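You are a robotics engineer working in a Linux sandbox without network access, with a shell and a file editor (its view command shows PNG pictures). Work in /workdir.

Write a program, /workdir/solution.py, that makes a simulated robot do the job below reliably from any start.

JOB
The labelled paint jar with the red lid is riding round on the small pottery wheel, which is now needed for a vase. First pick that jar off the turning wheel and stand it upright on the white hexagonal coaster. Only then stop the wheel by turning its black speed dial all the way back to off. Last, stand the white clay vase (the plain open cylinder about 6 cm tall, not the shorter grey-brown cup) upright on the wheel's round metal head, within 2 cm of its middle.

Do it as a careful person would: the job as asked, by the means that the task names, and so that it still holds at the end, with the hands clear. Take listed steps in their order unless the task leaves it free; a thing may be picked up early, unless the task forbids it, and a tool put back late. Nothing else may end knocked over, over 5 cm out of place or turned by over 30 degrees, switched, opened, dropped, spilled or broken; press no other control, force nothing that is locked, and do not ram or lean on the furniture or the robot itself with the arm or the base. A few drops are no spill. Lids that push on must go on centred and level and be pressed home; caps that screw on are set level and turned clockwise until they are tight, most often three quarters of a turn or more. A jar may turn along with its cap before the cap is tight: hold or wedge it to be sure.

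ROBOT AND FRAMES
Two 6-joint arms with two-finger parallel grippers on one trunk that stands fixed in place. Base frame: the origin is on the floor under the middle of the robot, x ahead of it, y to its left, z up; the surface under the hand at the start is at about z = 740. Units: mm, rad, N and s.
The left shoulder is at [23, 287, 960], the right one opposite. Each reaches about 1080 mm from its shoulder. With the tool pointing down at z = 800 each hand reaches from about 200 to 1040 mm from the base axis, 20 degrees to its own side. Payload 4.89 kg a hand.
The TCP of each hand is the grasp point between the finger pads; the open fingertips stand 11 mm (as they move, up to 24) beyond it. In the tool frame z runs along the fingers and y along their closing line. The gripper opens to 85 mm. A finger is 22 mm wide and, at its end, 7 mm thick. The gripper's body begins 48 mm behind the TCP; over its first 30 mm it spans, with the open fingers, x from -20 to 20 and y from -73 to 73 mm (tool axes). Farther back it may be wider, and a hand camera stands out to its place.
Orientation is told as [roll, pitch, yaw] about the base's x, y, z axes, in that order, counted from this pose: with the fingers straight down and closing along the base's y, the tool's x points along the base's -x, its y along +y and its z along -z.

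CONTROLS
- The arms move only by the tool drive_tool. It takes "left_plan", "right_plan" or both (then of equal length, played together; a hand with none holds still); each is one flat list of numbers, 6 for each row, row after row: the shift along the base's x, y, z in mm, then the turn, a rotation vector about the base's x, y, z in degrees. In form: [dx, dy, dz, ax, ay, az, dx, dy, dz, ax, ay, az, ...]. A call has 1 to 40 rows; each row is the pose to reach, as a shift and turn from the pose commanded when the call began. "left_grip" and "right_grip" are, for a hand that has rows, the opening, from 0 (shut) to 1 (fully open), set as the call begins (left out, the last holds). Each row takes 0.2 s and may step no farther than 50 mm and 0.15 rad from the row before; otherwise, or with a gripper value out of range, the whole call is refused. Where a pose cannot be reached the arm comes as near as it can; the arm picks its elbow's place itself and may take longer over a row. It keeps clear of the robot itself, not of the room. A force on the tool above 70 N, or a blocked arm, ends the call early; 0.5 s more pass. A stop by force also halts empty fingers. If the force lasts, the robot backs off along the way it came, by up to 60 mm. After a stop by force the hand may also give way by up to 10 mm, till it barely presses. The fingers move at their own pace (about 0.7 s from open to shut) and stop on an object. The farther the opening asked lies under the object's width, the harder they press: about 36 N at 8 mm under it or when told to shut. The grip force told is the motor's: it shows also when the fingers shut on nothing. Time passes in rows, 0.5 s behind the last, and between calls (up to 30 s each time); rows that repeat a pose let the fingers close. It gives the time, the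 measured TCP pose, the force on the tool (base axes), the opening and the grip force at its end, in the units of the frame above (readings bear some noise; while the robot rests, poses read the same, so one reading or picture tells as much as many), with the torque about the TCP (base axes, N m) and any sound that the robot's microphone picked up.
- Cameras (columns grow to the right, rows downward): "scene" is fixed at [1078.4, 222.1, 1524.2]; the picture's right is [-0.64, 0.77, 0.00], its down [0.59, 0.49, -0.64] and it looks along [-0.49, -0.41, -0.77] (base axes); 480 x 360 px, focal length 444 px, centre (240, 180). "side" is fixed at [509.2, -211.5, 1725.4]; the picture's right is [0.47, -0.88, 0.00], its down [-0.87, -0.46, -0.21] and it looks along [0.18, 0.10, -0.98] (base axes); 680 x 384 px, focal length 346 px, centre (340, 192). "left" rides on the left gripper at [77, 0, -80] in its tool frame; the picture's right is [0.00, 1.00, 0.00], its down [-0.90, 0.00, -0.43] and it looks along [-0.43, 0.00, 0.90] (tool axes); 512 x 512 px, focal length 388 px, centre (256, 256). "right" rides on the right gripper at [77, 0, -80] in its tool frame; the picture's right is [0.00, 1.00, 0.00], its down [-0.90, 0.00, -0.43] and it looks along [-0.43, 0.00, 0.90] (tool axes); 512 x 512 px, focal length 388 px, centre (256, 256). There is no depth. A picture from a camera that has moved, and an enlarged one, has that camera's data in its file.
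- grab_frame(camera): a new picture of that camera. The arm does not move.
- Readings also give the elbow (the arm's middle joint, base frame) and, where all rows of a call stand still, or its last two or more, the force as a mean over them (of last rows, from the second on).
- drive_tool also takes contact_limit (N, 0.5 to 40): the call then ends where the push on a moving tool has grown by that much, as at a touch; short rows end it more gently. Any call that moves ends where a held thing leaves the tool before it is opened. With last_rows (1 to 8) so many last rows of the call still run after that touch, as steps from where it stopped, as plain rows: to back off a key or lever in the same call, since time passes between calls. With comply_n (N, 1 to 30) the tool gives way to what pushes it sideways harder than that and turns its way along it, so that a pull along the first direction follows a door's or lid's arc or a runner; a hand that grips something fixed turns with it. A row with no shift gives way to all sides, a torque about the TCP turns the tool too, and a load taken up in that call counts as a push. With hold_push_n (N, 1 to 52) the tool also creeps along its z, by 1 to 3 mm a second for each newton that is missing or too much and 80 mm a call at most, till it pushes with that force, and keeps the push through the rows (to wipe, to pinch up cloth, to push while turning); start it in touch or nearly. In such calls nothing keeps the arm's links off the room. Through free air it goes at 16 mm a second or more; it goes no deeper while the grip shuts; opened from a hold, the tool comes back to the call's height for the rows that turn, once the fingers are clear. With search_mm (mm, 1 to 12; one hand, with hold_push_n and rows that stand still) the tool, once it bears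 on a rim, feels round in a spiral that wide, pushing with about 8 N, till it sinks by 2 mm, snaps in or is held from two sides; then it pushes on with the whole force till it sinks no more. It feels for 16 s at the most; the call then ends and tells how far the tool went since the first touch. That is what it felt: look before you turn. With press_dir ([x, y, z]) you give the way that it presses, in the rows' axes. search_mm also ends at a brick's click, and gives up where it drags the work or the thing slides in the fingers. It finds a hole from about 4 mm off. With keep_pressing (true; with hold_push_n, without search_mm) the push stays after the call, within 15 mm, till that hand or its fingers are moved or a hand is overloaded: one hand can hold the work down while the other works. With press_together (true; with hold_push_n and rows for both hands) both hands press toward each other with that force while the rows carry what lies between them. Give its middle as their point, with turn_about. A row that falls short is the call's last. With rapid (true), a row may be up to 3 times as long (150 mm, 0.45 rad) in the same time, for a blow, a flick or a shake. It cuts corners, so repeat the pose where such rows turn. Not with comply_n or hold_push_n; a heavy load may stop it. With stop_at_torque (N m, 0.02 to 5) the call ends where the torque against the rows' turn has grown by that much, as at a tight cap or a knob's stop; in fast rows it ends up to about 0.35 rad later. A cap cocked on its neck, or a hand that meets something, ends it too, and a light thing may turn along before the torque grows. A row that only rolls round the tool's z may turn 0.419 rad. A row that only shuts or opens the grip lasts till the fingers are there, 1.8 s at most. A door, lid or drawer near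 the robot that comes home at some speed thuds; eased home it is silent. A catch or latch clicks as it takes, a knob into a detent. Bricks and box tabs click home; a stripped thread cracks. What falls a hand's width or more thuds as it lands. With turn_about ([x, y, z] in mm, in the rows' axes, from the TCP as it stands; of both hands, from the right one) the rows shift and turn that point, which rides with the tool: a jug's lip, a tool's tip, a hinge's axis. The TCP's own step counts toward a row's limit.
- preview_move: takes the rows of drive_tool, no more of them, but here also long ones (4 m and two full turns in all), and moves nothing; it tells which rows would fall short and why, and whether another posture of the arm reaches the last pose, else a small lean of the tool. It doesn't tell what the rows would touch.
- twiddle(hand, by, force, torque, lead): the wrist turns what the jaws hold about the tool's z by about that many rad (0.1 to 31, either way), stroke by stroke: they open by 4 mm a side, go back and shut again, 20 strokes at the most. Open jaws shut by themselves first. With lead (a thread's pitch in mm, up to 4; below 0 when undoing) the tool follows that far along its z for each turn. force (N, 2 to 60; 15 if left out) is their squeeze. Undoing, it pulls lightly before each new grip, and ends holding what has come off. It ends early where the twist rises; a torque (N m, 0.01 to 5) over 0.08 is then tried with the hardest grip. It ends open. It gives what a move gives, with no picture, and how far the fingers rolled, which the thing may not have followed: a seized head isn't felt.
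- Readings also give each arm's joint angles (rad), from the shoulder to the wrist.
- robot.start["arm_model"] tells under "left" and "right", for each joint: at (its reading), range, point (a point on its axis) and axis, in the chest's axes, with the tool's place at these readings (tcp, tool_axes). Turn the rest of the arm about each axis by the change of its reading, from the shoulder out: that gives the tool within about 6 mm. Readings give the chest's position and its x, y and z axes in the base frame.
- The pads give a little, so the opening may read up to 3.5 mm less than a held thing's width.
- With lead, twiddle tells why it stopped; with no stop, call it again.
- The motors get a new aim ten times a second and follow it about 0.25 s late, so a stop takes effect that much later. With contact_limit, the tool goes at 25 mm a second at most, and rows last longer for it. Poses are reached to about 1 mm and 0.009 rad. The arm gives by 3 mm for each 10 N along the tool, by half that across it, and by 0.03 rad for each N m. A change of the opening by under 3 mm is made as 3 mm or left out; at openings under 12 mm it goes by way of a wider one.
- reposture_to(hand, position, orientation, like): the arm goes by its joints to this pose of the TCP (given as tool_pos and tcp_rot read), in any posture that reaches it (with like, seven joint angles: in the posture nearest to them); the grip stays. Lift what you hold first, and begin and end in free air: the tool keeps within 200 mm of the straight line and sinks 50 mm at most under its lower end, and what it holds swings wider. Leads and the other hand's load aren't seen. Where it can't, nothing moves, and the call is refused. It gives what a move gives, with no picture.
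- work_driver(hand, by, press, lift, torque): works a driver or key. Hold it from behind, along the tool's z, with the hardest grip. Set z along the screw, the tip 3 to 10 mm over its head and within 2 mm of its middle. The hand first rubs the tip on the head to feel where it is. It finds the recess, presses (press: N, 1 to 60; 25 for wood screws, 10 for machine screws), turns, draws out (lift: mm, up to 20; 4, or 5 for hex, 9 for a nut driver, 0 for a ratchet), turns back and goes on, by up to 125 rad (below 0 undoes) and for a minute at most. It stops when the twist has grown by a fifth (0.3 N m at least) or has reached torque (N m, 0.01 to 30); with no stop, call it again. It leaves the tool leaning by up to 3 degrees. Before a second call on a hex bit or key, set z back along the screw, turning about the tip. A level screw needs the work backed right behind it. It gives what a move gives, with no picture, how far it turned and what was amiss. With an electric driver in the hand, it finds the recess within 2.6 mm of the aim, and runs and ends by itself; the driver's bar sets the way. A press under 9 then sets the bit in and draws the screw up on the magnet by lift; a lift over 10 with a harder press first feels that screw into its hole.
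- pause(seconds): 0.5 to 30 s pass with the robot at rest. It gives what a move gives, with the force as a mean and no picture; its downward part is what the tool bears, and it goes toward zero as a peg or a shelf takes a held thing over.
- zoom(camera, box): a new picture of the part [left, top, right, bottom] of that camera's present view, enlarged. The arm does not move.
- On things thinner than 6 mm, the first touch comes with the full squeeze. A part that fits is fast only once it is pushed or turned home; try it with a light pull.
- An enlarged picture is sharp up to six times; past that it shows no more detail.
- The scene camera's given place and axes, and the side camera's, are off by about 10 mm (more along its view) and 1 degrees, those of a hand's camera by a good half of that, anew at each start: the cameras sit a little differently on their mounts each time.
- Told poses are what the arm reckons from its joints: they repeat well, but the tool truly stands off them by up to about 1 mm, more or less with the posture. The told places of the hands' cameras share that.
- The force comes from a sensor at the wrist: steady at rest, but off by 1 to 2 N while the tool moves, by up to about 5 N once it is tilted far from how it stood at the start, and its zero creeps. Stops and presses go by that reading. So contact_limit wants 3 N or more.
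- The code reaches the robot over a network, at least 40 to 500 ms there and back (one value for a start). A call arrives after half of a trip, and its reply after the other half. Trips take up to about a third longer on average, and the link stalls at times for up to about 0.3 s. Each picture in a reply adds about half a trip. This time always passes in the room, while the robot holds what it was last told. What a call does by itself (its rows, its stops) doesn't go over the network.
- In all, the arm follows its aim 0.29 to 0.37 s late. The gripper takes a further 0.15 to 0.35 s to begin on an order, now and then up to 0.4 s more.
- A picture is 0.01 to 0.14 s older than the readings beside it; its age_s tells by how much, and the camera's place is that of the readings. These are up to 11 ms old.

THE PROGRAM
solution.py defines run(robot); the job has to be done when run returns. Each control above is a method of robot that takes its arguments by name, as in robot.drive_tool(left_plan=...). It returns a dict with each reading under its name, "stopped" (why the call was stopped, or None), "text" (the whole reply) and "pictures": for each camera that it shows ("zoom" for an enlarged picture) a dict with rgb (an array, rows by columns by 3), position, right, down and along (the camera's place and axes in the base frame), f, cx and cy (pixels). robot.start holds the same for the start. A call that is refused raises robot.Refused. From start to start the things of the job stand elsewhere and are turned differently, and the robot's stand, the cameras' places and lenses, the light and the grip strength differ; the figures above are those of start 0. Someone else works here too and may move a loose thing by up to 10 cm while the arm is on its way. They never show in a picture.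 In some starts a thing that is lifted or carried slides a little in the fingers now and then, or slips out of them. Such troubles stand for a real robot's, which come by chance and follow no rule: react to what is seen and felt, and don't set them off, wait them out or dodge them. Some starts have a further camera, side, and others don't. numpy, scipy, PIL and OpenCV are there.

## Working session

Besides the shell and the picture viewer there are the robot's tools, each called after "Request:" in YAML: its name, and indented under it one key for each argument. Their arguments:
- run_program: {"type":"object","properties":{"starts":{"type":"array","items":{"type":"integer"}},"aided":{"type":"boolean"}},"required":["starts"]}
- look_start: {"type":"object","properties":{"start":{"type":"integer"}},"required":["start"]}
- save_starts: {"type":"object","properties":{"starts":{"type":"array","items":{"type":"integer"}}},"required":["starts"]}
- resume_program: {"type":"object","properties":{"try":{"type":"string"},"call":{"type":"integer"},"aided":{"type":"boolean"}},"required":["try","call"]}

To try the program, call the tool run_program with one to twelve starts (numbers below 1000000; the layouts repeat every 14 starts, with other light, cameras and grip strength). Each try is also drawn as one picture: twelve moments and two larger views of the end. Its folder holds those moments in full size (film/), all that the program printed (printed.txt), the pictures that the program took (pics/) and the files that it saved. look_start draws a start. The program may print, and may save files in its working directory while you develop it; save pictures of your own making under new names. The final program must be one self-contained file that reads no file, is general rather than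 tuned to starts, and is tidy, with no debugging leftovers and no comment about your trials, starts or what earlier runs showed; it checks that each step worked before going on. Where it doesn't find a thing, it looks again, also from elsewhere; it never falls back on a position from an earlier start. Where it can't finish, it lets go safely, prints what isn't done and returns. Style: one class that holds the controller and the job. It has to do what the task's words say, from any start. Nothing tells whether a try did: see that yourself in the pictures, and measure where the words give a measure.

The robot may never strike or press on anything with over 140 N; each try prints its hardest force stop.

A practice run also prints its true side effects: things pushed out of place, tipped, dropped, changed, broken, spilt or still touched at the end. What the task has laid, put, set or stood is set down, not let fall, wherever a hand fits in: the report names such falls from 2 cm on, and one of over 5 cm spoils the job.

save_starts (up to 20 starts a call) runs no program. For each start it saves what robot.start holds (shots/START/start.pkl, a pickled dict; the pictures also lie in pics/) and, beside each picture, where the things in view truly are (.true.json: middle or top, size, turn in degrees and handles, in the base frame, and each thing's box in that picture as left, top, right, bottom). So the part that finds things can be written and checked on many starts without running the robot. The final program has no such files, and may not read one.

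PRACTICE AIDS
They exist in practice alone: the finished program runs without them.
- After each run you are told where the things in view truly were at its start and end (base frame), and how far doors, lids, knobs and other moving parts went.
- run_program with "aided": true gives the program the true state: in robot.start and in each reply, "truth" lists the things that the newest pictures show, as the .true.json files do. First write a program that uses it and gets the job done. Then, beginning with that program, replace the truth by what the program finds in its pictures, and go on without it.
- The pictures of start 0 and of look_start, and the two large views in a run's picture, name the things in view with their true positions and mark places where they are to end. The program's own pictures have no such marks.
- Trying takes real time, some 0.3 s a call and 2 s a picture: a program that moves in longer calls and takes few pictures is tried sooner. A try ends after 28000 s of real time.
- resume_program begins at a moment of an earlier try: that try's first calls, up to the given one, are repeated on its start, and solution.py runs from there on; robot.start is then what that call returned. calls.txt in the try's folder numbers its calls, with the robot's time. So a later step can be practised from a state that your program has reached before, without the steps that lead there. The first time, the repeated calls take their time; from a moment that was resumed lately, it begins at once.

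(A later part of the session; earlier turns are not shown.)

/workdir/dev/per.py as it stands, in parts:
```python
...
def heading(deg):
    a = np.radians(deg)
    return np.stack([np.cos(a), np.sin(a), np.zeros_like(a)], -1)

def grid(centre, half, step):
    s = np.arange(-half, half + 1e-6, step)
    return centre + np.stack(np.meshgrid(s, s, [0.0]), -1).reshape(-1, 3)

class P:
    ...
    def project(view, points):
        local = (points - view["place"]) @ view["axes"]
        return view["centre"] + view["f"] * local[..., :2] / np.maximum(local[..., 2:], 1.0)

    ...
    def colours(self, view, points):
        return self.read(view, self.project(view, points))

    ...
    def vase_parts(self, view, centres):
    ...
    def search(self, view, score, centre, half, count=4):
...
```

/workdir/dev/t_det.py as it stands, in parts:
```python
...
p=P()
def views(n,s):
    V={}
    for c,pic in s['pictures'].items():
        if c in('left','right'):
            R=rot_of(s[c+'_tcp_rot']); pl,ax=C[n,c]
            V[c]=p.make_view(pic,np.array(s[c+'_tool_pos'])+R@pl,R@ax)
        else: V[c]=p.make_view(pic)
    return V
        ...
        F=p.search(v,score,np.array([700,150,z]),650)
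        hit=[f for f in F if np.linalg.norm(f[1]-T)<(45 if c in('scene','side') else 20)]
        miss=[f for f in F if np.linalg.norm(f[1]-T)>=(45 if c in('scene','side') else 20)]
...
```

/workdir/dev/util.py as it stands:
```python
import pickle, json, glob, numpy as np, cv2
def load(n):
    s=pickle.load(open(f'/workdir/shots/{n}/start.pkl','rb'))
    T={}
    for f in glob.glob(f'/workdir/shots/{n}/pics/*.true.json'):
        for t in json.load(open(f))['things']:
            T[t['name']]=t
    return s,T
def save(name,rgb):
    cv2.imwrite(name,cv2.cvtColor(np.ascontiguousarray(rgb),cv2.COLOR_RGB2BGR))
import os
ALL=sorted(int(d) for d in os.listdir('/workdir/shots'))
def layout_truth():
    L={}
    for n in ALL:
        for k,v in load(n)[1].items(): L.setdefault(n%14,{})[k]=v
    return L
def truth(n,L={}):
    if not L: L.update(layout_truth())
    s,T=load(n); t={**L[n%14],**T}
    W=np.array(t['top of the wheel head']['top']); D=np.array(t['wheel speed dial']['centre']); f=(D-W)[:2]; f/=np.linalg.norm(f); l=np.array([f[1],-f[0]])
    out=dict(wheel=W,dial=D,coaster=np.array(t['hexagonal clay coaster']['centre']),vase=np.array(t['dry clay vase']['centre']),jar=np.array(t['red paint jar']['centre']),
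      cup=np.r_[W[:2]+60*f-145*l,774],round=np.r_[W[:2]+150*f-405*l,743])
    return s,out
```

View /workdir/start0/pics/000_scene.png

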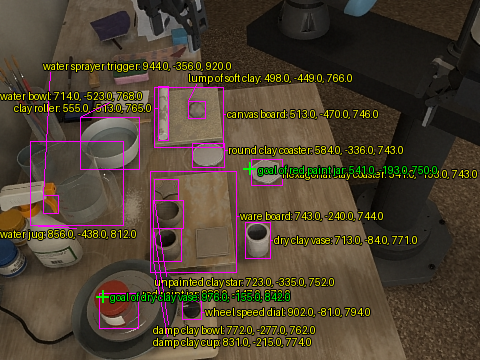

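```bash
cd /workdir/dev; sed -i 's/(45 if c/(55 if c/g' t_det.py; (python t_det.py coaster 28 > c.txt &  python t_det.py vase 28 > v.txt; wait); cat c.txt; echo; cat v.txt
```

```text
   0 | scene v 1.00 e38.7 x 0.87 2.0s | side v 0.99 e 6.2 x 0.75 3.4s | left - ---- ----- x 0.55 1.0s | right v 1.00 e 0.4 x 0.67 0.9s
   1 | scene v 0.99 e 8.1 x 0.65 2.3s | side v 0.99 e14.6 x 0.85 3.2s | left - ---- ----- x 0.59 1.0s | right v 1.00 e 2.6 x 0.78 1.4s
   2 | scene v 0.99 e26.4 x 0.67 1.2s | side v 1.00 e15.7 x 0.78 1.8s | left - ---- ----- x 0.63 1.0s | right - ---- ----- x 0.78 1.2s
   3 | scene v 0.99 e 5.7 x 0.88 2.4s | side v 0.99 e 7.2 x 0.82 2.1s | left v 1.00 e 2.7 x 0.51 1.4s | right v ---- ----- x 0.76 1.0s
   4 | scene v 0.98 e 5.9 x 0.85 1.8s | side v 0.98 e 6.8 x 0.59 2.8s | left v 0.99 e 0.6 x 0.55 1.4s | right - ---- ----- x 0.74 1.3s
   5 | scene v 0.99 e15.1 x 0.48 1.0s | side v 0.99 e 5.6 x 0.79 2.5s | left v 0.61 e 2.1 x 0.65 1.3s | right - ---- ----- x 0.82 1.1s
   6 | scene v 0.97 e20.0 x 0.62 1.0s | side v 0.99 e11.1 x 0.78 2.2s | left - ---- ----- x 0.51 0.7s | right - ---- ----- x 0.84 1.1s
   7 | scene v 0.97 e 9.9 x 0.90 3.0s | side v 0.98 e17.0 x 0.83 3.3s | left v 0.98 e 3.2 x 0.50 1.1s | right - ---- ----- x 0.75 1.3s
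   8 | scene v 0.98 e27.0 x 0.78 2.3s | side v 0.99 e 4.1 x 0.70 3.1s | left v 1.00 e 1.7 x 0.56 1.2s | right - ---- ----- x 0.80 0.8s
   9 | scene v 0.99 e 4.1 x 0.92 2.3s | side v 0.99 e 4.6 x 0.88 2.9s | left - ---- ----- x 0.57 1.3s | right v ---- ----- x 0.73 0.9s
  10 | scene v 0.99 e27.0 x 0.75 1.5s | side v 0.99 e 7.7 x 0.62 3.0s | left - ---- ----- x 0.54 0.8s | right v 0.99 e 0.6 x 0.73 0.9s
  11 | scene v 0.99 e15.6 x 0.91 1.6s | side v 0.99 e 6.5 x 0.80 2.1s | left - ---- ----- x 0.52 1.0s | right v 1.00 e 0.1 x 0.78 0.7s
  12 | scene v 0.98 e12.5 x 0.81 1.6s | side v 0.97 e13.9 x 0.79 2.0s | left v 0.99 e 2.1 x 0.60 0.8s | right v ---- ----- x 0.70 1.2s
  13 | scene v 0.99 e 7.9 x 0.88 2.4s | side v 1.00 e13.9 x 0.68 2.1s | left v 0.91 e 1.4 x 0.52 0.9s | right - ---- ----- x 0.88 1.1s
  14 | scene v 0.99 e17.0 x 0.81 2.3s | side v 0.99 e 4.9 x 0.77 2.3s | left - ---- ----- x 0.54 0.8s | right v 1.00 e 1.5 x 0.79 0.7s
  15 | scene v 0.97 e37.0 x 0.89 1.7s | side v 0.98 e 7.2 x 0.78 2.8s | left - ---- ----- x 0.60 0.8s | right - ---- ----- x 0.75 0.8s
  16 | scene v 0.99 e26.8 x 0.84 1.9s | side v 0.99 e11.2 x 0.75 1.6s | left - ---- ----- x 0.65 1.6s | right - ---- ----- x 0.85 0.9s
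  17 | scene v 0.99 e10.6 x 0.87 2.1s | side v 0.99 e12.0 x 0.89 1.8s | left v 0.83 e 3.2 x 0.60 0.8s | right v 0.71 e 1.0 x 0.75 0.8s
  18 | scene v 0.99 e10.0 x 0.86 1.6s | side v 0.99 e17.9 x 0.66 1.5s | left v 0.99 e 2.9 x 0.59 0.8s | right - ---- ----- x 0.76 0.9s
  19 | scene v 0.99 e16.8 x 0.86 1.3s | side v 0.99 e 7.7 x 0.82 2.2s | left v 1.00 e 0.8 x 0.67 0.6s | right - ---- ----- x 0.84 0.7s
  20 | scene v 0.69 e 8.4 x 0.91 1.3s | side v 0.99 e 1.4 x 0.74 1.3s | left v 1.00 e 1.2 x 0.66 0.6s | right - ---- ----- x 0.84 0.9s
  21 | scene v 0.98 e10.5 x 0.93 1.7s | side v 0.98 e 5.1 x 0.68 1.7s | left v 0.99 e 2.5 x 0.60 0.8s | right - ---- ----- x 0.73 0.8s
  22 | scene v 0.99 e 6.7 x 0.91 1.9s | side v 0.99 e 5.8 x 0.64 2.2s | left v 1.00 e 0.8 x 0.51 0.9s | right v 1.00 e 0.4 x 0.79 0.9s
  23 | scene v 0.98 e18.2 x 0.89 1.8s | side v 0.99 e 9.5 x 0.59 2.1s | left - ---- ----- x 0.52 0.7s | right v 1.00 e 2.1 x 0.77 0.9s
  24 | scene v 0.99 e12.2 x 0.88 1.4s | side v 0.99 e 5.6 x 0.86 2.2s | left v 1.00 e 0.8 x 0.48 0.8s | right - ---- ----- x 0.71 0.6s
  25 | scene v 0.98 e 7.4 x 0.80 1.6s | side v 1.00 e 4.9 x 0.76 1.6s | left - ---- ----- x 0.53 0.7s | right v 0.78 e 1.9 x 0.67 0.6s
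  26 | scene v 0.98 e22.2 x 0.74 1.9s | side v 0.99 e 9.1 x 0.76 1.7s | left - ---- ----- x 0.52 0.7s | right - ---- ----- x 0.67 0.7s
  27 | scene v 0.99 e21.5 x 0.77 1.5s | side v 1.00 e 6.6 x 0.66 1.4s | left v 1.00 e 1.6 x 0.55 0.8s | right - ---- ----- x 0.79 0.6s

   0 | scene v 1.00 e37.6 x 0.97 0.8s | side v 1.00 e 5.9 x 0.87 1.1s | left v 1.00 e 2.5 x 0.60 0.4s | right v ---- ----- x 0.83 0.4s
   1 | scene v ---- ----- x 0.99 1.2s | side v 1.00 e15.8 x 0.82 1.2s | left v 1.00 e 1.5 x 0.69 0.3s | right - ---- ----- x 1.00 0.4s
   2 | scene v 0.99 e27.1 x 0.91 0.6s | side v 0.90 e18.0 x 0.74 1.0s | left v 1.00 e 0.6 x 0.99 0.4s | right - ---- ----- x 0.61 0.3s
   3 | scene v 1.00 e 7.6 x 0.80 0.9s | side v 1.00 e 6.3 x 1.00 1.0s | left v 1.00 e 3.3 x 0.54 0.4s | right - ---- ----- x 1.00 0.3s
   4 | scene v 1.00 e 6.9 x 0.94 0.8s | side v 1.00 e 6.7 x 0.82 0.8s | left v ---- ----- x 0.61 0.3s | right v ---- ----- x 0.98 0.4s
   5 | scene v 1.00 e20.2 x 1.00 0.5s | side v 0.98 e 5.9 x 0.89 1.2s | left - ---- ----- x 0.99 0.4s | right - ---- ----- x 0.65 0.4s
   6 | scene v 0.86 e25.0 x 1.00 0.7s | side v 1.00 e13.6 x 0.83 0.9s | left v 0.99 e 2.0 x 0.54 0.3s | right - ---- ----- x 0.66 0.5s
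   7 | scene v 0.99 e13.2 x 0.83 1.3s | side v 1.00 e15.4 x 1.00 1.2s | left v 0.99 e 2.4 x 0.65 0.4s | right - ---- ----- x 1.00 0.4s
   8 | scene v 1.00 e19.0 x 0.76 0.9s | side v 0.97 e 7.5 x 0.89 1.4s | left v 0.99 e 2.2 x 0.59 0.4s | right - ---- ----- x 1.00 0.4s
   9 | scene v 1.00 e 9.4 x 0.98 1.1s | side v 0.90 e14.1 x 0.86 1.5s | left v 1.00 e 2.5 x 0.62 0.5s | right - ---- ----- x 0.72 0.5s
  10 | scene v 1.00 e21.1 x 0.95 0.8s | side v 1.00 e 8.4 x 0.77 1.4s | left v ---- ----- x 0.59 0.3s | right v ---- ----- x 1.00 0.3s
  11 | scene v 1.00 e14.8 x 0.91 0.9s | side v 1.00 e 6.6 x 1.00 1.2s | left v 1.00 e 1.1 x 0.53 0.5s | right - ---- ----- x 1.00 0.5s
  12 | scene v 1.00 e 8.1 x 0.87 1.1s | side v 1.00 e13.6 x 0.84 1.4s | left v 1.00 e 4.2 x 0.70 0.4s | right - ---- ----- x 0.89 0.5s
  13 | scene v 1.00 e 5.3 x 0.95 1.2s | side v 1.00 e14.4 x 0.98 1.1s | left v 1.00 e 2.4 x 0.65 0.5s | right - ---- ----- x 1.00 0.5s
  14 | scene v 1.00 e14.3 x 0.81 1.0s | side v 1.00 e 8.1 x 0.76 1.6s | left v 0.91 e 2.5 x 0.69 0.3s | right v ---- ----- x 0.84 0.4s
  15 | scene v 1.00 e21.8 x 0.68 1.2s | side v 1.00 e 9.2 x 0.91 1.5s | left v 0.59 e18.4 x 0.68 0.3s | right - ---- ----- x 0.75 0.3s
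  16 | scene v 1.00 e16.8 x 0.78 1.0s | side v 1.00 e12.0 x 0.87 0.7s | left v 1.00 e 0.8 x 1.00 0.4s | right - ---- ----- x 0.64 0.4s
  17 | scene v 1.00 e 7.3 x 0.84 1.2s | side v 1.00 e10.8 x 0.89 1.1s | left v 1.00 e 0.7 x 0.67 0.4s | right - ---- ----- x 0.86 0.5s
  18 | scene v 1.00 e 7.6 x 0.85 0.9s | side v 1.00 e16.7 x 1.00 0.9s | left v 1.00 e 3.2 x 0.55 0.5s | right v 1.00 e 0.8 x 1.00 0.6s
  19 | scene v 1.00 e19.9 x 0.80 0.7s | side v 1.00 e 9.1 x 0.87 1.3s | left v 1.00 e 1.1 x 0.83 0.3s | right - ---- ----- x 0.64 0.3s
  20 | scene v 1.00 e 8.3 x 0.99 0.7s | side v 0.83 e 3.5 x 0.77 0.6s | left v 1.00 e 0.2 x 1.00 0.3s | right - ---- ----- x 0.60 0.4s
  21 | scene v 1.00 e11.8 x 0.93 1.2s | side v 0.99 e 4.4 x 0.98 1.2s | left v 1.00 e 1.8 x 0.63 0.5s | right - ---- ----- x 1.00 0.5s
  22 | scene v 1.00 e 2.1 x 0.74 1.2s | side v 1.00 e 5.0 x 0.81 1.5s | left v 0.99 e 0.4 x 0.67 0.5s | right - ---- ----- x 1.00 0.3s
  23 | scene v 1.00 e15.0 x 0.84 1.1s | side v 0.96 e 9.2 x 0.82 1.2s | left v 1.00 e 2.0 x 0.63 0.4s | right - ---- ----- x 0.97 0.5s
  24 | scene v 1.00 e10.2 x 0.78 0.7s | side v 1.00 e 5.7 x 0.72 1.1s | left v 0.81 e 1.0 x 0.68 0.3s | right - ---- ----- x 0.82 0.3s
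  25 | scene v 1.00 e 5.1 x 0.79 0.9s | side v 1.00 e 5.5 x 0.86 1.0s | left v 1.00 e 1.2 x 0.61 0.5s | right - ---- ----- x 0.95 0.3s
  26 | scene v 1.00 e30.2 x 0.78 1.0s | side v 1.00 e 8.8 x 0.99 0.8s | left v ---- ----- x 0.66 0.3s | right - ---- ----- x 0.89 0.4s
  27 | scene v 1.00 e15.5 x 0.70 1.0s | side v 1.00 e 7.2 x 0.87 0.9s | left v 1.00 e 2.4 x 0.56 0.3s | right - ---- ----- x 0.93 0.3s
```

```bash
cd /workdir/dev; cat > t_vase.py <<'E'
from t_det import *
np.set_printoptions(suppress=True,precision=2,linewidth=150)
out=[]
for n in ALL:
    s,t=truth(n); V=views(n,s)
    W=t['wheel']; f=(t['dial']-W)[:2]; f/=np.linalg.norm(f); l=np.array([f[1],-f[0]])
    for c in ['scene','side','left','right']:
        v=V[c]; T=np.r_[t['vase'][:2],802]
        for sc,pt in p.search(v,p.vase_score,np.array([700,150,802]),650,count=5):
            ok=np.linalg.norm(pt-T)<(48 if c in('scene','side') else 10)
            if sc>0.75:
                parts=np.ravel(p.vase_parts(v,pt[None]))
                px=p.project(v,pt); sz=v['f']*70/((pt-v['place'])@v['axes'][:,2])
                M=np.array([[48/sz,0,48-px[0]*48/sz],[0,48/sz,48-px[1]*48/sz]])
                crop=cv2.warpAffine(s['pictures'][c]['rgb'],M,(96,96),flags=cv2.INTER_CUBIC if sz<48 else cv2.INTER_LINEAR)
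                out.append(dict(n=n,c=c,ok=ok,sc=sc,pt=pt,parts=parts,crop=crop,rel=np.array([(pt-W)[:2]@f,(pt-W)[:2]@l])))
pickle.dump(out,open('vase_c.pkl','wb'))
def sheet(L,name,cols=16):
    ims=[]
    for o in L:
        im=o['crop'].copy(); cv2.putText(im,f"{o['n']}{o['c'][:2]} {o['sc']:.2f}",(1,9),0,0.33,(0,255,0)); cv2.putText(im,f"{o['parts'][1]:.2f} {o['parts'][2]:.2f}",(1,93),0,0.33,(0,255,0)); ims.append(im)
    while len(ims)%cols: ims.append(np.zeros_like(ims[0]))
    save(name,np.vstack([np.hstack(ims[i:i+cols]) for i in range(0,len(ims),cols)]))
sheet([o for o in out if not o['ok'] and o['sc']>0.88][:160],'m.png')
sheet([o for o in out if o['ok']][:160],'m2.png')
E
python t_vase.py
```

```text
(no output)
```

View /workdir/dev/m.png

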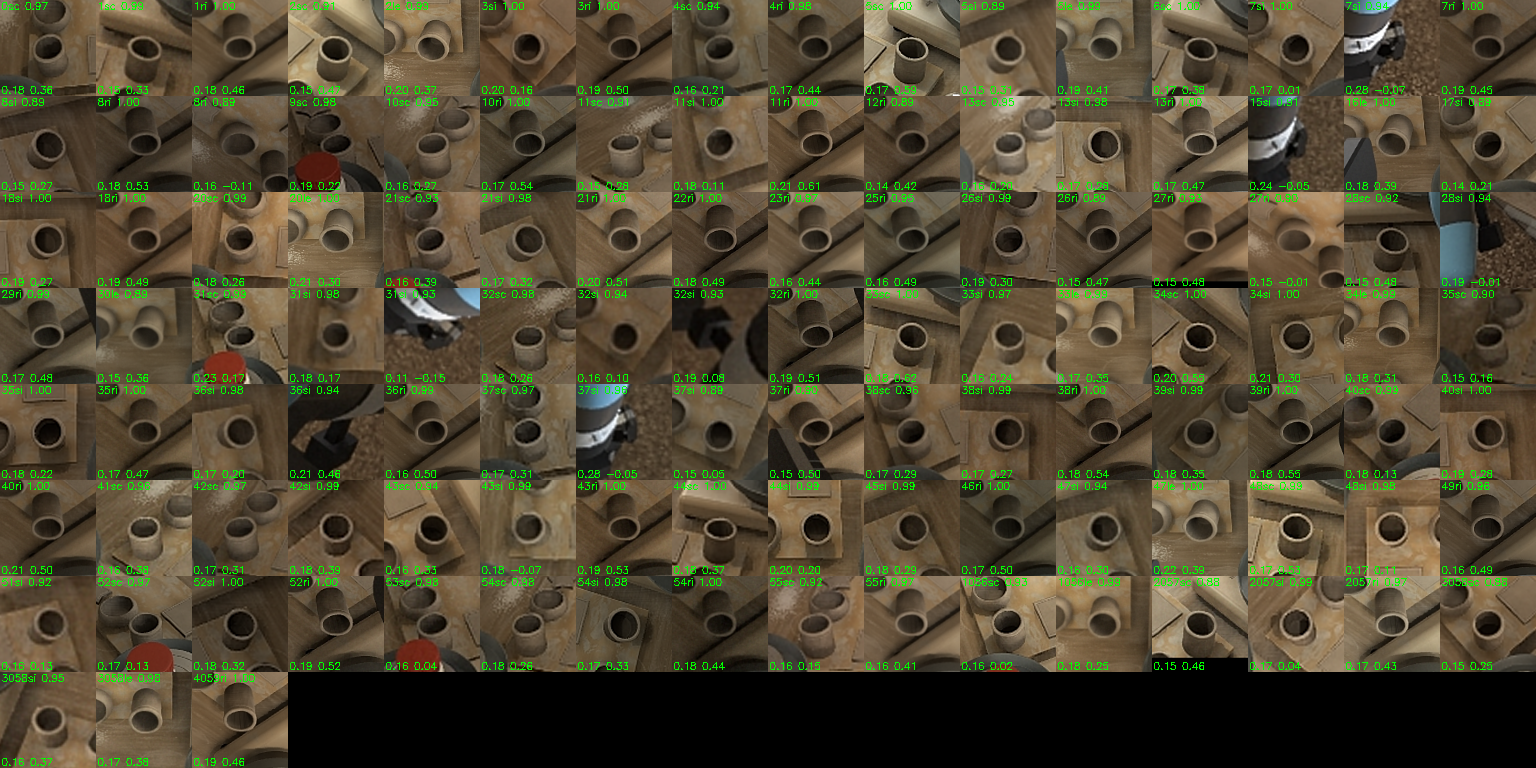

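View /workdir/dev/m2.png

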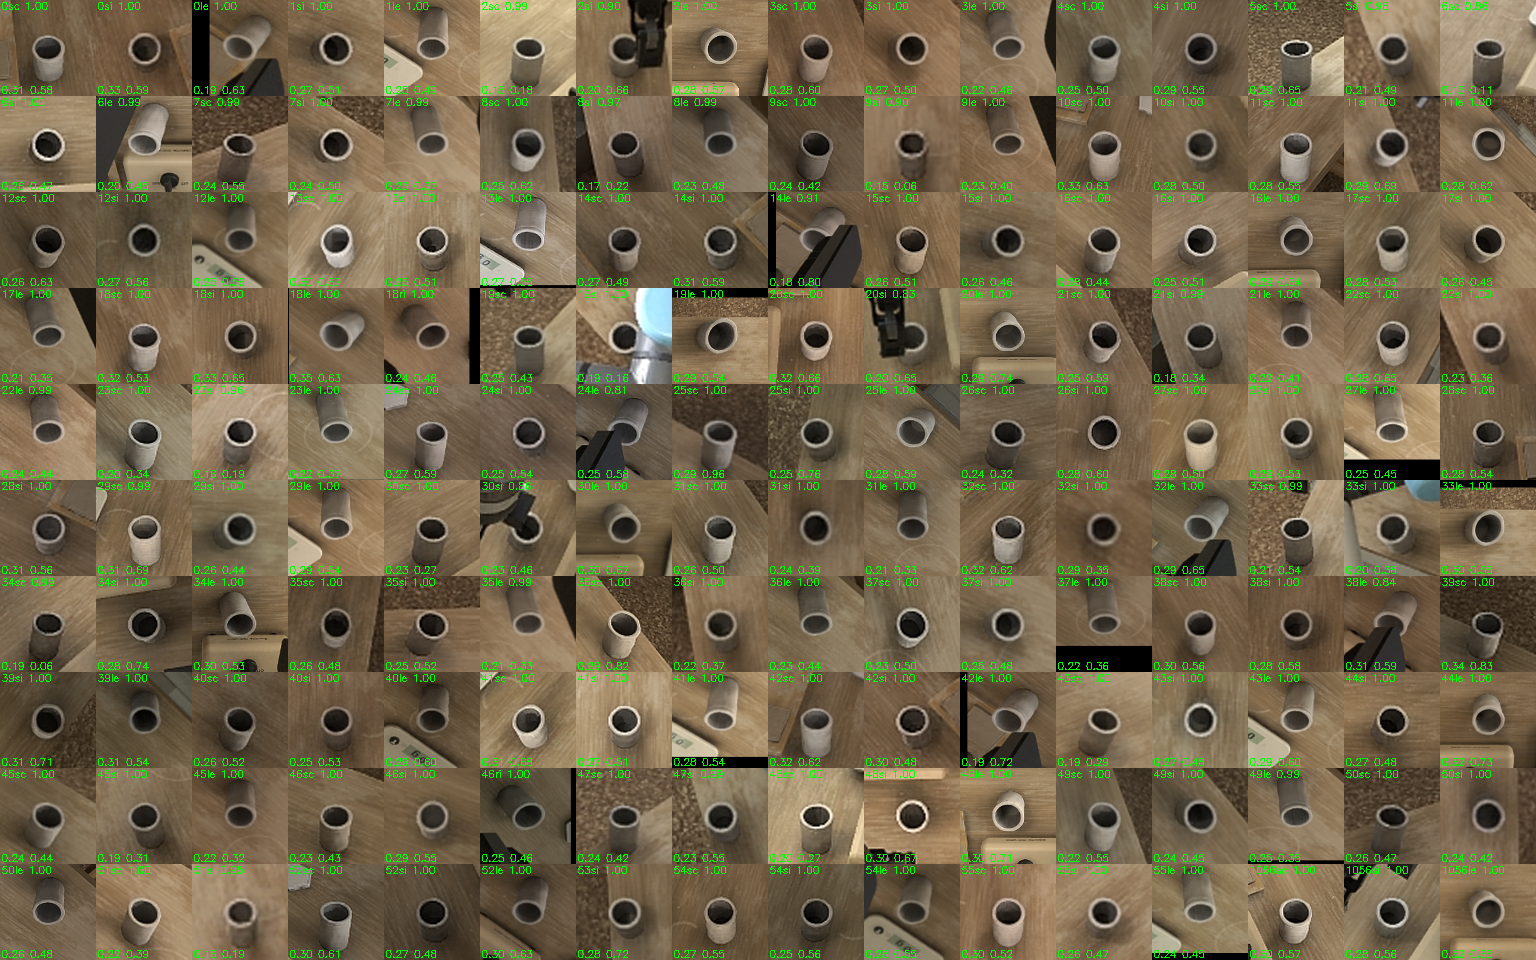

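```bash
cd /workdir/dev; python - <<'E'
from t_det import *
np.set_printoptions(suppress=True,precision=2,linewidth=170)
s,T=load(0)
for k,v in T.items(): print(k,{a:b for a,b in v.items() if a not in('name','box')})
E
cat > t_vase2.py <<'E'
from t_det import *
np.set_printoptions(suppress=True,precision=2,linewidth=170)
out=heading(np.arange(0,360,10.))
for n in ALL:
    s,t=truth(n); V=views(n,s); line=f'{n:4d}'
    for c in ['scene','side','left','right']:
        v=V[c]; line+=f' | {c[:2]}'
        cells=grid(np.array([700,150,740.]),600,10); col=p.colours(v,cells); col=col[np.isfinite(col[:,0])]
        ref=np.median(col[:,2]-col[:,0]); 
        for key,z,score in [('vase',802,p.vase_score),('cup',800,p.vase_score),('coaster',747,p.coaster_score)]:
            F=p.search(v,score,np.r_[t[key][:2],z],48 if c in('scene','side') else 12,count=1)
            if F and F[0][0]>0.72 and (key!='coaster' or F[0][0]>.95):
                rim=p.colours(v,F[0][1]+20.8*out); line+=f' {np.median(rim[:,2]-rim[:,0])-ref:5.2f}/{np.median(rim[:,2])-np.median(col[:,2]):5.2f}'
            else: line+='     -/    -'
    print(line)
E
python t_vase2.py
```

```text
red paint jar {'centre': [989.0, -147.0, 872.0], 'size': [54.0, 54.0, 60.0], 'yaw': 35.0, 'tilt': 0, 'foot_top_z': [842.0, 902.0]}
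hexagonal clay coaster {'centre': [541.0, -193.0, 743.0], 'size': [76.0, 67.0, 7.0], 'yaw': -72.0, 'tilt': 0, 'foot_top_z': [740.0, 747.0]}
wheel speed dial {'centre': [902.0, -81.0, 794.0], 'handles': [[902.0, -81.0, 799.0]], 'moves': 'turns', 'axis': [0.0, 0.0, -1.0], 'pivot': [902.0, -81.0, 786.0], 'now': 60.0, 'shut_open': [0.0, 120.0]}
dry clay vase {'centre': [713.0, -84.0, 771.0], 'size': [48.0, 47.0, 63.0], 'yaw': -99.0, 'tilt': 0, 'foot_top_z': [740.0, 803.0]}
top of the wheel head {'top': [976.0, -155.0, 842.0], 'size': [80.0, 80.0], 'yaw': 45.0}
round clay coaster {'centre': [584.0, -336.0, 743.0], 'size': [76.0, 77.0, 7.0], 'yaw': -135.0, 'tilt': 0, 'foot_top_z': [740.0, 747.0]}
unpainted clay star {'centre': [723.0, -335.0, 752.0], 'size': [57.0, 54.0, 7.0], 'yaw': -135.0, 'tilt': 0, 'foot_top_z': [749.0, 756.0]}
lump of soft clay {'centre': [498.0, -449.0, 766.0], 'corners': [[518.0, -457.0, 763.0], [509.0, -433.0, 762.0], [483.0, -433.0, 763.0], [486.0, -467.0, 763.0]], 'top_z': 784.0}
damp clay bowl {'centre': [772.0, -277.0, 762.0], 'size': [63.0, 64.0, 26.0], 'yaw': -135.0, 'tilt': 0, 'foot_top_z': [749.0, 775.0]}
clay roller {'centre': [555.0, -513.0, 765.0], 'size': [180.0, 26.0, 26.0], 'yaw': -135.0, 'tilt': 0, 'foot_top_z': [752.0, 778.0]}
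water sprayer trigger {'centre': [944.0, -356.0, 920.0], 'handles': [[939.0, -352.0, 915.0]], 'moves': 'turns', 'axis': [-0.71, -0.71, 0.0], 'pivot': [947.0, -359.0, 943.0], 'now': -0.0, 'shut_open': [0.0, 20.0]}
canvas board {'centre': [513.0, -470.0, 746.0], 'size': [200.0, 170.0, 12.0], 'yaw': -135.0, 'tilt': 0, 'foot_top_z': [740.0, 752.0]}
ware board {'centre': [743.0, -240.0, 744.0], 'size': [240.0, 170.0, 9.0], 'yaw': -135.0, 'tilt': 0, 'foot_top_z': [740.0, 749.0]}
water jug {'centre': [856.0, -438.0, 812.0], 'size': [173.0, 120.0, 145.0], 'yaw': 115.0, 'tilt': 0, 'foot_top_z': [740.0, 885.0], 'handles': [[822.0, -365.0, 820.0]]}
water bowl {'centre': [714.0, -523.0, 768.0], 'size': [136.0, 133.0, 56.0], 'yaw': -135.0, 'tilt': 0, 'foot_top_z': [740.0, 796.0]}
damp clay cup {'centre': [831.0, -215.0, 774.0], 'size': [50.0, 49.0, 51.0], 'yaw': -135.0, 'tilt': 0, 'foot_top_z': [749.0, 800.0]}
   0 | sc  0.27/ 0.70  0.11/ 0.16  0.27/ 0.71 | si  0.28/ 0.71  0.10/ 0.08  0.27/ 0.79 | le  0.27/ 0.68     -/    -     -/    - | ri     -/    -  0.05/ 0.14  0.23/ 0.73
   1 | sc     -/    -  0.06/ 0.11  0.26/ 0.85 | si  0.24/ 0.60  0.09/ 0.13  0.30/ 0.77 | le  0.26/ 0.58     -/    -     -/    - | ri     -/    -  0.04/ 0.00  0.24/ 0.62
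   2 | sc  0.18/ 0.36  0.08/ 0.01  0.26/ 0.52 | si  0.17/ 0.38  0.04/ 0.04  0.22/ 0.51 | le  0.19/ 0.62  0.03/ 0.19     -/    - | ri     -/    -     -/    -     -/    -
   3 | sc  0.24/ 0.81  0.09/ 0.21  0.21/ 0.66 | si  0.26/ 0.68  0.12/ 0.14  0.22/ 0.54 | le  0.24/ 0.70     -/    -  0.23/ 0.56 | ri     -/    -  0.05/ 0.02     -/    -
   4 | sc  0.23/ 0.74  0.08/ 0.18  0.21/ 0.72 | si  0.30/ 0.77     -/    -  0.25/ 0.71 | le     -/    -     -/    -  0.24/ 0.58 | ri     -/    -  0.05/ 0.02     -/    -
   5 | sc  0.20/ 0.42  0.10/ 0.11  0.24/ 0.62 | si  0.14/ 0.42  0.02/ 0.04  0.18/ 0.57 | le     -/    -  0.05/ 0.18     -/    - | ri     -/    -     -/    -     -/    -
   6 | sc  0.17/ 0.53  0.05/ 0.06  0.23/ 0.51 | si  0.23/ 0.65  0.06/ 0.09  0.26/ 0.52 | le  0.24/ 0.72     -/    -     -/    - | ri     -/    -     -/    -     -/    -
   7 | sc  0.25/ 0.66  0.14/ 0.25  0.26/ 0.65 | si  0.27/ 0.76  0.12/ 0.12  0.24/ 0.53 | le  0.26/ 0.69     -/    -  0.25/ 0.47 | ri     -/    -  0.06/ 0.00     -/    -
   8 | sc  0.25/ 0.75     -/    -  0.25/ 0.76 | si  0.24/ 0.59  0.11/ 0.10  0.26/ 0.74 | le  0.23/ 0.62     -/    -  0.24/ 0.64 | ri     -/    -  0.06/-0.02     -/    -
   9 | sc  0.29/ 0.95  0.14/ 0.23  0.31/ 0.92 | si  0.20/ 0.52  0.10/ 0.10  0.28/ 0.80 | le  0.26/ 0.76     -/    -     -/    - | ri     -/    -     -/    -     -/    -
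  10 | sc  0.23/ 0.62  0.08/ 0.06  0.24/ 0.65 | si  0.25/ 0.59     -/    -  0.27/ 0.73 | le     -/    -     -/    -     -/    - | ri     -/    -  0.04/ 0.12  0.20/ 0.67
  11 | sc  0.26/ 0.72  0.09/ 0.04  0.27/ 0.73 | si  0.27/ 0.69  0.09/ 0.10  0.28/ 0.73 | le  0.26/ 0.65     -/    -     -/    - | ri     -/    -  0.05/ 0.12  0.23/ 0.67
  12 | sc  0.22/ 0.64  0.13/ 0.19  0.25/ 0.77 | si  0.18/ 0.51  0.08/ 0.13  0.21/ 0.66 | le  0.22/ 0.42     -/    -  0.26/ 0.66 | ri     -/    -  0.04/ 0.04     -/    -
  13 | sc  0.23/ 0.66  0.10/ 0.07  0.22/ 0.66 | si  0.27/ 0.74  0.12/ 0.21  0.26/ 0.75 | le  0.22/ 0.75     -/    -     -/    - | ri     -/    -  0.05/-0.05     -/    -
  14 | sc  0.29/ 0.79  0.11/ 0.20  0.33/ 0.94 | si  0.28/ 0.61     -/    -  0.33/ 0.77 | le  0.30/ 0.73     -/    -     -/    - | ri     -/    -     -/    -  0.24/ 0.68
  15 | sc  0.25/ 0.79     -/    -  0.31/ 0.81 | si  0.23/ 0.67     -/    -  0.34/ 0.82 | le     -/    -     -/    -     -/    - | ri     -/    -     -/    -     -/    -
  16 | sc  0.27/ 0.62  0.08/-0.17  0.29/ 0.61 | si  0.24/ 0.59  0.09/ 0.10  0.27/ 0.61 | le  0.22/ 0.67  0.05/ 0.22     -/    - | ri     -/    -     -/    -     -/    -
  17 | sc  0.18/ 0.70     -/    -  0.17/ 0.55 | si  0.25/ 0.84  0.13/ 0.32  0.23/ 0.67 | le  0.25/ 0.72     -/    -     -/    - | ri     -/    -  0.00/ 0.10     -/    -
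  18 | sc  0.27/ 0.76  0.11/ 0.23  0.26/ 0.63 | si  0.29/ 0.77  0.12/ 0.13  0.27/ 0.61 | le  0.28/ 0.70     -/    -  0.27/ 0.49 | ri  0.21/ 0.61  0.05/ 0.06     -/    -
  19 | sc  0.14/ 0.29  0.08/ 0.06  0.24/ 0.67 | si  0.10/ 0.44 -0.03/ 0.03  0.15/ 0.64 | le  0.22/ 0.47  0.09/ 0.16  0.27/ 0.67 | ri     -/    -     -/    -     -/    -
  20 | sc  0.20/ 0.56  0.02/ 0.00     -/    - | si  0.16/ 0.25  0.03/-0.06  0.22/ 0.64 | le  0.24/ 0.54  0.07/ 0.13  0.26/ 0.71 | ri     -/    -     -/    -     -/    -
  21 | sc  0.27/ 0.82  0.13/ 0.36  0.24/ 0.88 | si  0.27/ 0.61  0.13/ 0.22  0.25/ 0.73 | le  0.27/ 0.61     -/    -  0.24/ 0.70 | ri     -/    -  0.06/ 0.06     -/    -
  22 | sc  0.21/ 0.72     -/    -  0.23/ 0.73 | si  0.22/ 0.65  0.11/ 0.02  0.26/ 0.69 | le  0.26/ 0.67     -/    -  0.28/ 0.73 | ri     -/    -  0.08/ 0.05  0.21/ 0.58
  23 | sc  0.27/ 0.84  0.11/ 0.28  0.33/ 0.92 | si  0.24/ 0.68     -/    -  0.31/ 0.82 | le  0.25/ 0.63     -/    -     -/    - | ri     -/    -  0.05/-0.03  0.24/ 0.61
  24 | sc  0.26/ 0.82     -/    -  0.28/ 0.86 | si  0.20/ 0.52     -/    -  0.25/ 0.66 | le  0.26/ 0.63     -/    -  0.28/ 0.71 | ri     -/    -     -/    -     -/    -
  25 | sc  0.30/ 0.75  0.11/ 0.20  0.30/ 0.87 | si  0.25/ 0.72  0.10/ 0.21  0.27/ 0.82 | le  0.26/ 0.65     -/    -     -/    - | ri     -/    -  0.02/ 0.02     -/    -
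  26 | sc  0.25/ 0.60  0.11/ 0.01  0.26/ 0.79 | si  0.24/ 0.77  0.09/ 0.12  0.23/ 0.75 | le     -/    -     -/    -     -/    - | ri     -/    -  0.04/ 0.14     -/    -
  27 | sc  0.25/ 0.65     -/    -  0.24/ 0.64 | si  0.27/ 0.69  0.13/ 0.18  0.27/ 0.66 | le  0.25/ 0.69     -/    -  0.26/ 0.64 | ri     -/    -  0.08/ 0.01     -/    -
  28 | sc  0.26/ 0.73  0.13/ 0.22  0.30/ 0.85 | si  0.27/ 0.59     -/    -  0.30/ 0.69 | le     -/    -     -/    -     -/    - | ri     -/    -  0.02/ 0.15     -/    -
  29 | sc  0.24/ 0.83     -/    -  0.29/ 0.77 | si  0.23/ 0.61  0.09/ 0.20  0.30/ 0.71 | le  0.27/ 0.73     -/    -     -/    - | ri     -/    -  0.05/ 0.06  0.23/ 0.61
  30 | sc  0.20/ 0.34  0.10/-0.02  0.26/ 0.62 | si  0.14/ 0.24     -/    -  0.21/ 0.62 | le  0.20/ 0.54  0.06/ 0.10     -/    - | ri     -/    -     -/    -     -/    -
  31 | sc  0.29/ 0.72  0.15/ 0.28  0.25/ 0.79 | si  0.25/ 0.48  0.08/ 0.03  0.21/ 0.64 | le  0.27/ 0.53     -/    -     -/    - | ri     -/    -     -/    -     -/    -
  32 | sc  0.24/ 0.66  0.07/ 0.00  0.23/ 0.65 | si  0.26/ 0.57  0.08/ 0.09  0.26/ 0.71 | le  0.25/ 0.73     -/    -  0.25/ 0.67 | ri     -/    -  0.06/ 0.04     -/    -
  33 | sc  0.22/ 0.48  0.10/ 0.17  0.24/ 0.65 | si  0.15/ 0.45 -0.02/-0.04  0.15/ 0.61 | le  0.26/ 0.50  0.09/ 0.16  0.25/ 0.67 | ri     -/    -     -/    -     -/    -
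  34 | sc  0.22/ 0.15  0.11/ 0.06  0.24/ 0.68 | si  0.26/ 0.44  0.08/ 0.13  0.24/ 0.69 | le  0.30/ 0.45  0.09/ 0.16  0.26/ 0.66 | ri     -/    -     -/    -     -/    -
  35 | sc  0.26/ 0.82  0.12/ 0.22  0.25/ 0.59 | si  0.25/ 0.81  0.15/ 0.29  0.26/ 0.59 | le  0.25/ 0.68     -/    -  0.25/ 0.49 | ri     -/    -  0.06/ 0.01     -/    -
  36 | sc  0.27/ 0.92  0.13/ 0.32  0.25/ 0.87 | si  0.23/ 0.66  0.12/ 0.20  0.25/ 0.75 | le  0.26/ 0.74     -/    -  0.27/ 0.77 | ri     -/    -  0.03/ 0.08     -/    -
  37 | sc  0.25/ 0.87  0.13/ 0.21  0.32/ 0.90 | si  0.25/ 0.75  0.10/ 0.17  0.33/ 0.80 | le  0.25/ 0.70     -/    -     -/    - | ri     -/    -  0.02/ 0.23     -/    -
  38 | sc  0.26/ 0.80  0.11/ 0.28  0.26/ 0.84 | si  0.27/ 0.75  0.12/ 0.22  0.27/ 0.81 | le  0.28/ 0.66     -/    -  0.28/ 0.77 | ri     -/    -  0.05/ 0.12     -/    -
  39 | sc  0.25/ 0.58  0.15/ 0.40  0.35/ 0.98 | si  0.19/ 0.48  0.06/ 0.11  0.28/ 0.75 | le  0.27/ 0.46     -/    -     -/    - | ri     -/    -  0.04/ 0.09     -/    -
  40 | sc  0.28/ 0.70  0.15/ 0.38  0.25/ 0.91 | si  0.28/ 0.56  0.13/ 0.24  0.23/ 0.74 | le  0.26/ 0.50     -/    -  0.22/ 0.63 | ri     -/    -  0.07/ 0.04     -/    -
  41 | sc  0.24/ 0.65  0.09/ 0.07  0.23/ 0.62 | si  0.27/ 0.74  0.12/ 0.20  0.27/ 0.72 | le  0.26/ 0.82     -/    -     -/    - | ri     -/    -  0.04/ 0.05     -/    -
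  42 | sc  0.27/ 0.67  0.11/ 0.13  0.27/ 0.69 | si  0.25/ 0.60  0.11/ 0.12  0.28/ 0.75 | le  0.26/ 0.65     -/    -     -/    - | ri     -/    -     -/    -  0.22/ 0.80
  43 | sc  0.29/ 0.71  0.12/ 0.26  0.29/ 0.85 | si  0.24/ 0.62  0.06/-0.03  0.26/ 0.75 | le  0.26/ 0.63     -/    -     -/    - | ri     -/    -  0.06/ 0.05  0.24/ 0.63
  44 | sc     -/    -  0.00/ 0.04     -/    - | si  0.23/ 0.59  0.09/ 0.15  0.28/ 0.62 | le  0.25/ 0.65     -/    -     -/    - | ri     -/    -     -/    -     -/    -
  45 | sc  0.29/ 0.66  0.13/ 0.11  0.26/ 0.76 | si  0.27/ 0.55  0.12/ 0.16  0.23/ 0.62 | le  0.26/ 0.48     -/    -     -/    - | ri     -/    -     -/    -     -/    -
  46 | sc  0.28/ 0.81  0.11/ 0.01  0.25/ 0.80 | si  0.22/ 0.55  0.07/-0.01  0.20/ 0.53 | le     -/    -     -/    -  0.24/ 0.60 | ri  0.20/ 0.57  0.05/ 0.04     -/    -
  47 | sc  0.20/ 0.39     -/    -  0.26/ 0.59 | si  0.15/ 0.46  0.02/-0.02  0.19/ 0.54 | le     -/    -  0.05/ 0.12     -/    - | ri     -/    -     -/    -     -/    -
  48 | sc  0.21/ 0.50  0.05/ 0.02  0.23/ 0.61 | si  0.22/ 0.67  0.05/ 0.13  0.22/ 0.66 | le  0.22/ 0.73     -/    -     -/    - | ri     -/    -     -/    -     -/    -
  49 | sc  0.22/ 0.79     -/    -  0.22/ 0.71 | si  0.24/ 0.74  0.10/ 0.09  0.23/ 0.64 | le  0.26/ 0.76     -/    -  0.24/ 0.66 | ri     -/    -  0.06/ 0.05     -/    -
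  50 | sc  0.21/ 0.49     -/    -  0.27/ 0.83 | si  0.18/ 0.50  0.07/ 0.14  0.24/ 0.78 | le  0.26/ 0.61     -/    -     -/    - | ri     -/    -  0.05/ 0.15     -/    -
  51 | sc  0.31/ 0.94  0.12/ 0.15  0.34/ 0.96 | si  0.21/ 0.57  0.05/-0.04  0.29/ 0.77 | le     -/    -     -/    -     -/    - | ri     -/    -  0.04/-0.01  0.23/ 0.69
  52 | sc  0.28/ 0.77  0.11/ 0.17  0.27/ 0.85 | si  0.25/ 0.51  0.11/ 0.06  0.25/ 0.72 | le  0.26/ 0.56     -/    -  0.25/ 0.66 | ri     -/    -  0.06/ 0.07  0.20/ 0.56
  53 | sc     -/    -  0.12/ 0.19  0.32/ 0.93 | si  0.25/ 0.69  0.11/ 0.12  0.30/ 0.81 | le     -/    -     -/    -     -/    - | ri     -/    -  0.02/ 0.11     -/    -
  54 | sc  0.20/ 0.65  0.10/ 0.13  0.19/ 0.70 | si  0.25/ 0.71  0.15/ 0.27  0.26/ 0.78 | le  0.23/ 0.64     -/    -  0.23/ 0.77 | ri     -/    -  0.05/-0.03     -/    -
  55 | sc  0.26/ 0.81  0.11/ 0.16  0.23/ 0.77 | si  0.25/ 0.72  0.11/ 0.25  0.26/ 0.74 | le  0.24/ 0.69     -/    -  0.26/ 0.67 | ri     -/    -  0.04/-0.02     -/    -
1056 | sc  0.22/ 0.55  0.06/-0.03  0.23/ 0.65 | si  0.23/ 0.55  0.07/ 0.10  0.25/ 0.75 | le  0.22/ 0.55  0.05/ 0.03  0.23/ 0.72 | ri     -/    -     -/    -     -/    -
2057 | sc  0.23/ 0.75  0.13/ 0.32  0.26/ 0.85 | si  0.23/ 0.70  0.09/ 0.10  0.23/ 0.72 | le  0.26/ 0.88     -/    -     -/    - | ri     -/    -  0.05/ 0.01     -/    -
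3058 | sc  0.19/ 0.53  0.08/ 0.23  0.26/ 0.81 | si  0.09/-0.00 -0.01/-0.02  0.16/ 0.63 | le  0.21/ 0.49  0.06/ 0.12  0.25/ 0.66 | ri     -/    -     -/    -     -/    -
4059 | sc  0.25/ 0.67     -/    -  0.24/ 0.65 | si  0.23/ 0.70  0.10/ 0.22  0.26/ 0.70 | le  0.27/ 0.82     -/    -  0.27/ 0.76 | ri     -/    -  0.08/ 0.01     -/    -
```

```bash
cd /workdir/dev; python - <<'E'
from t_det import *
ims=[]
for n in [2,5,10,4]:
    log,st=pickle.load(open(f'/workdir/runs/003_start{n}/log.pkl','rb'))
    V=[o['pictures'][o['hand']]['rgb'] for o in log if 'pose' in o]
    print(n,len(V))
    ims+= [V[i] for i in ([0,1,3,6] if n in(2,5) else [0,1,3,5])]
ims=[cv2.resize(i,(400,400),interpolation=cv2.INTER_AREA) for i in ims]
save('m.png',np.vstack([np.hstack(ims[i:i+4]) for i in range(0,16,4)]))
E
```

```text
2 11
5 11
10 7
4 7
```

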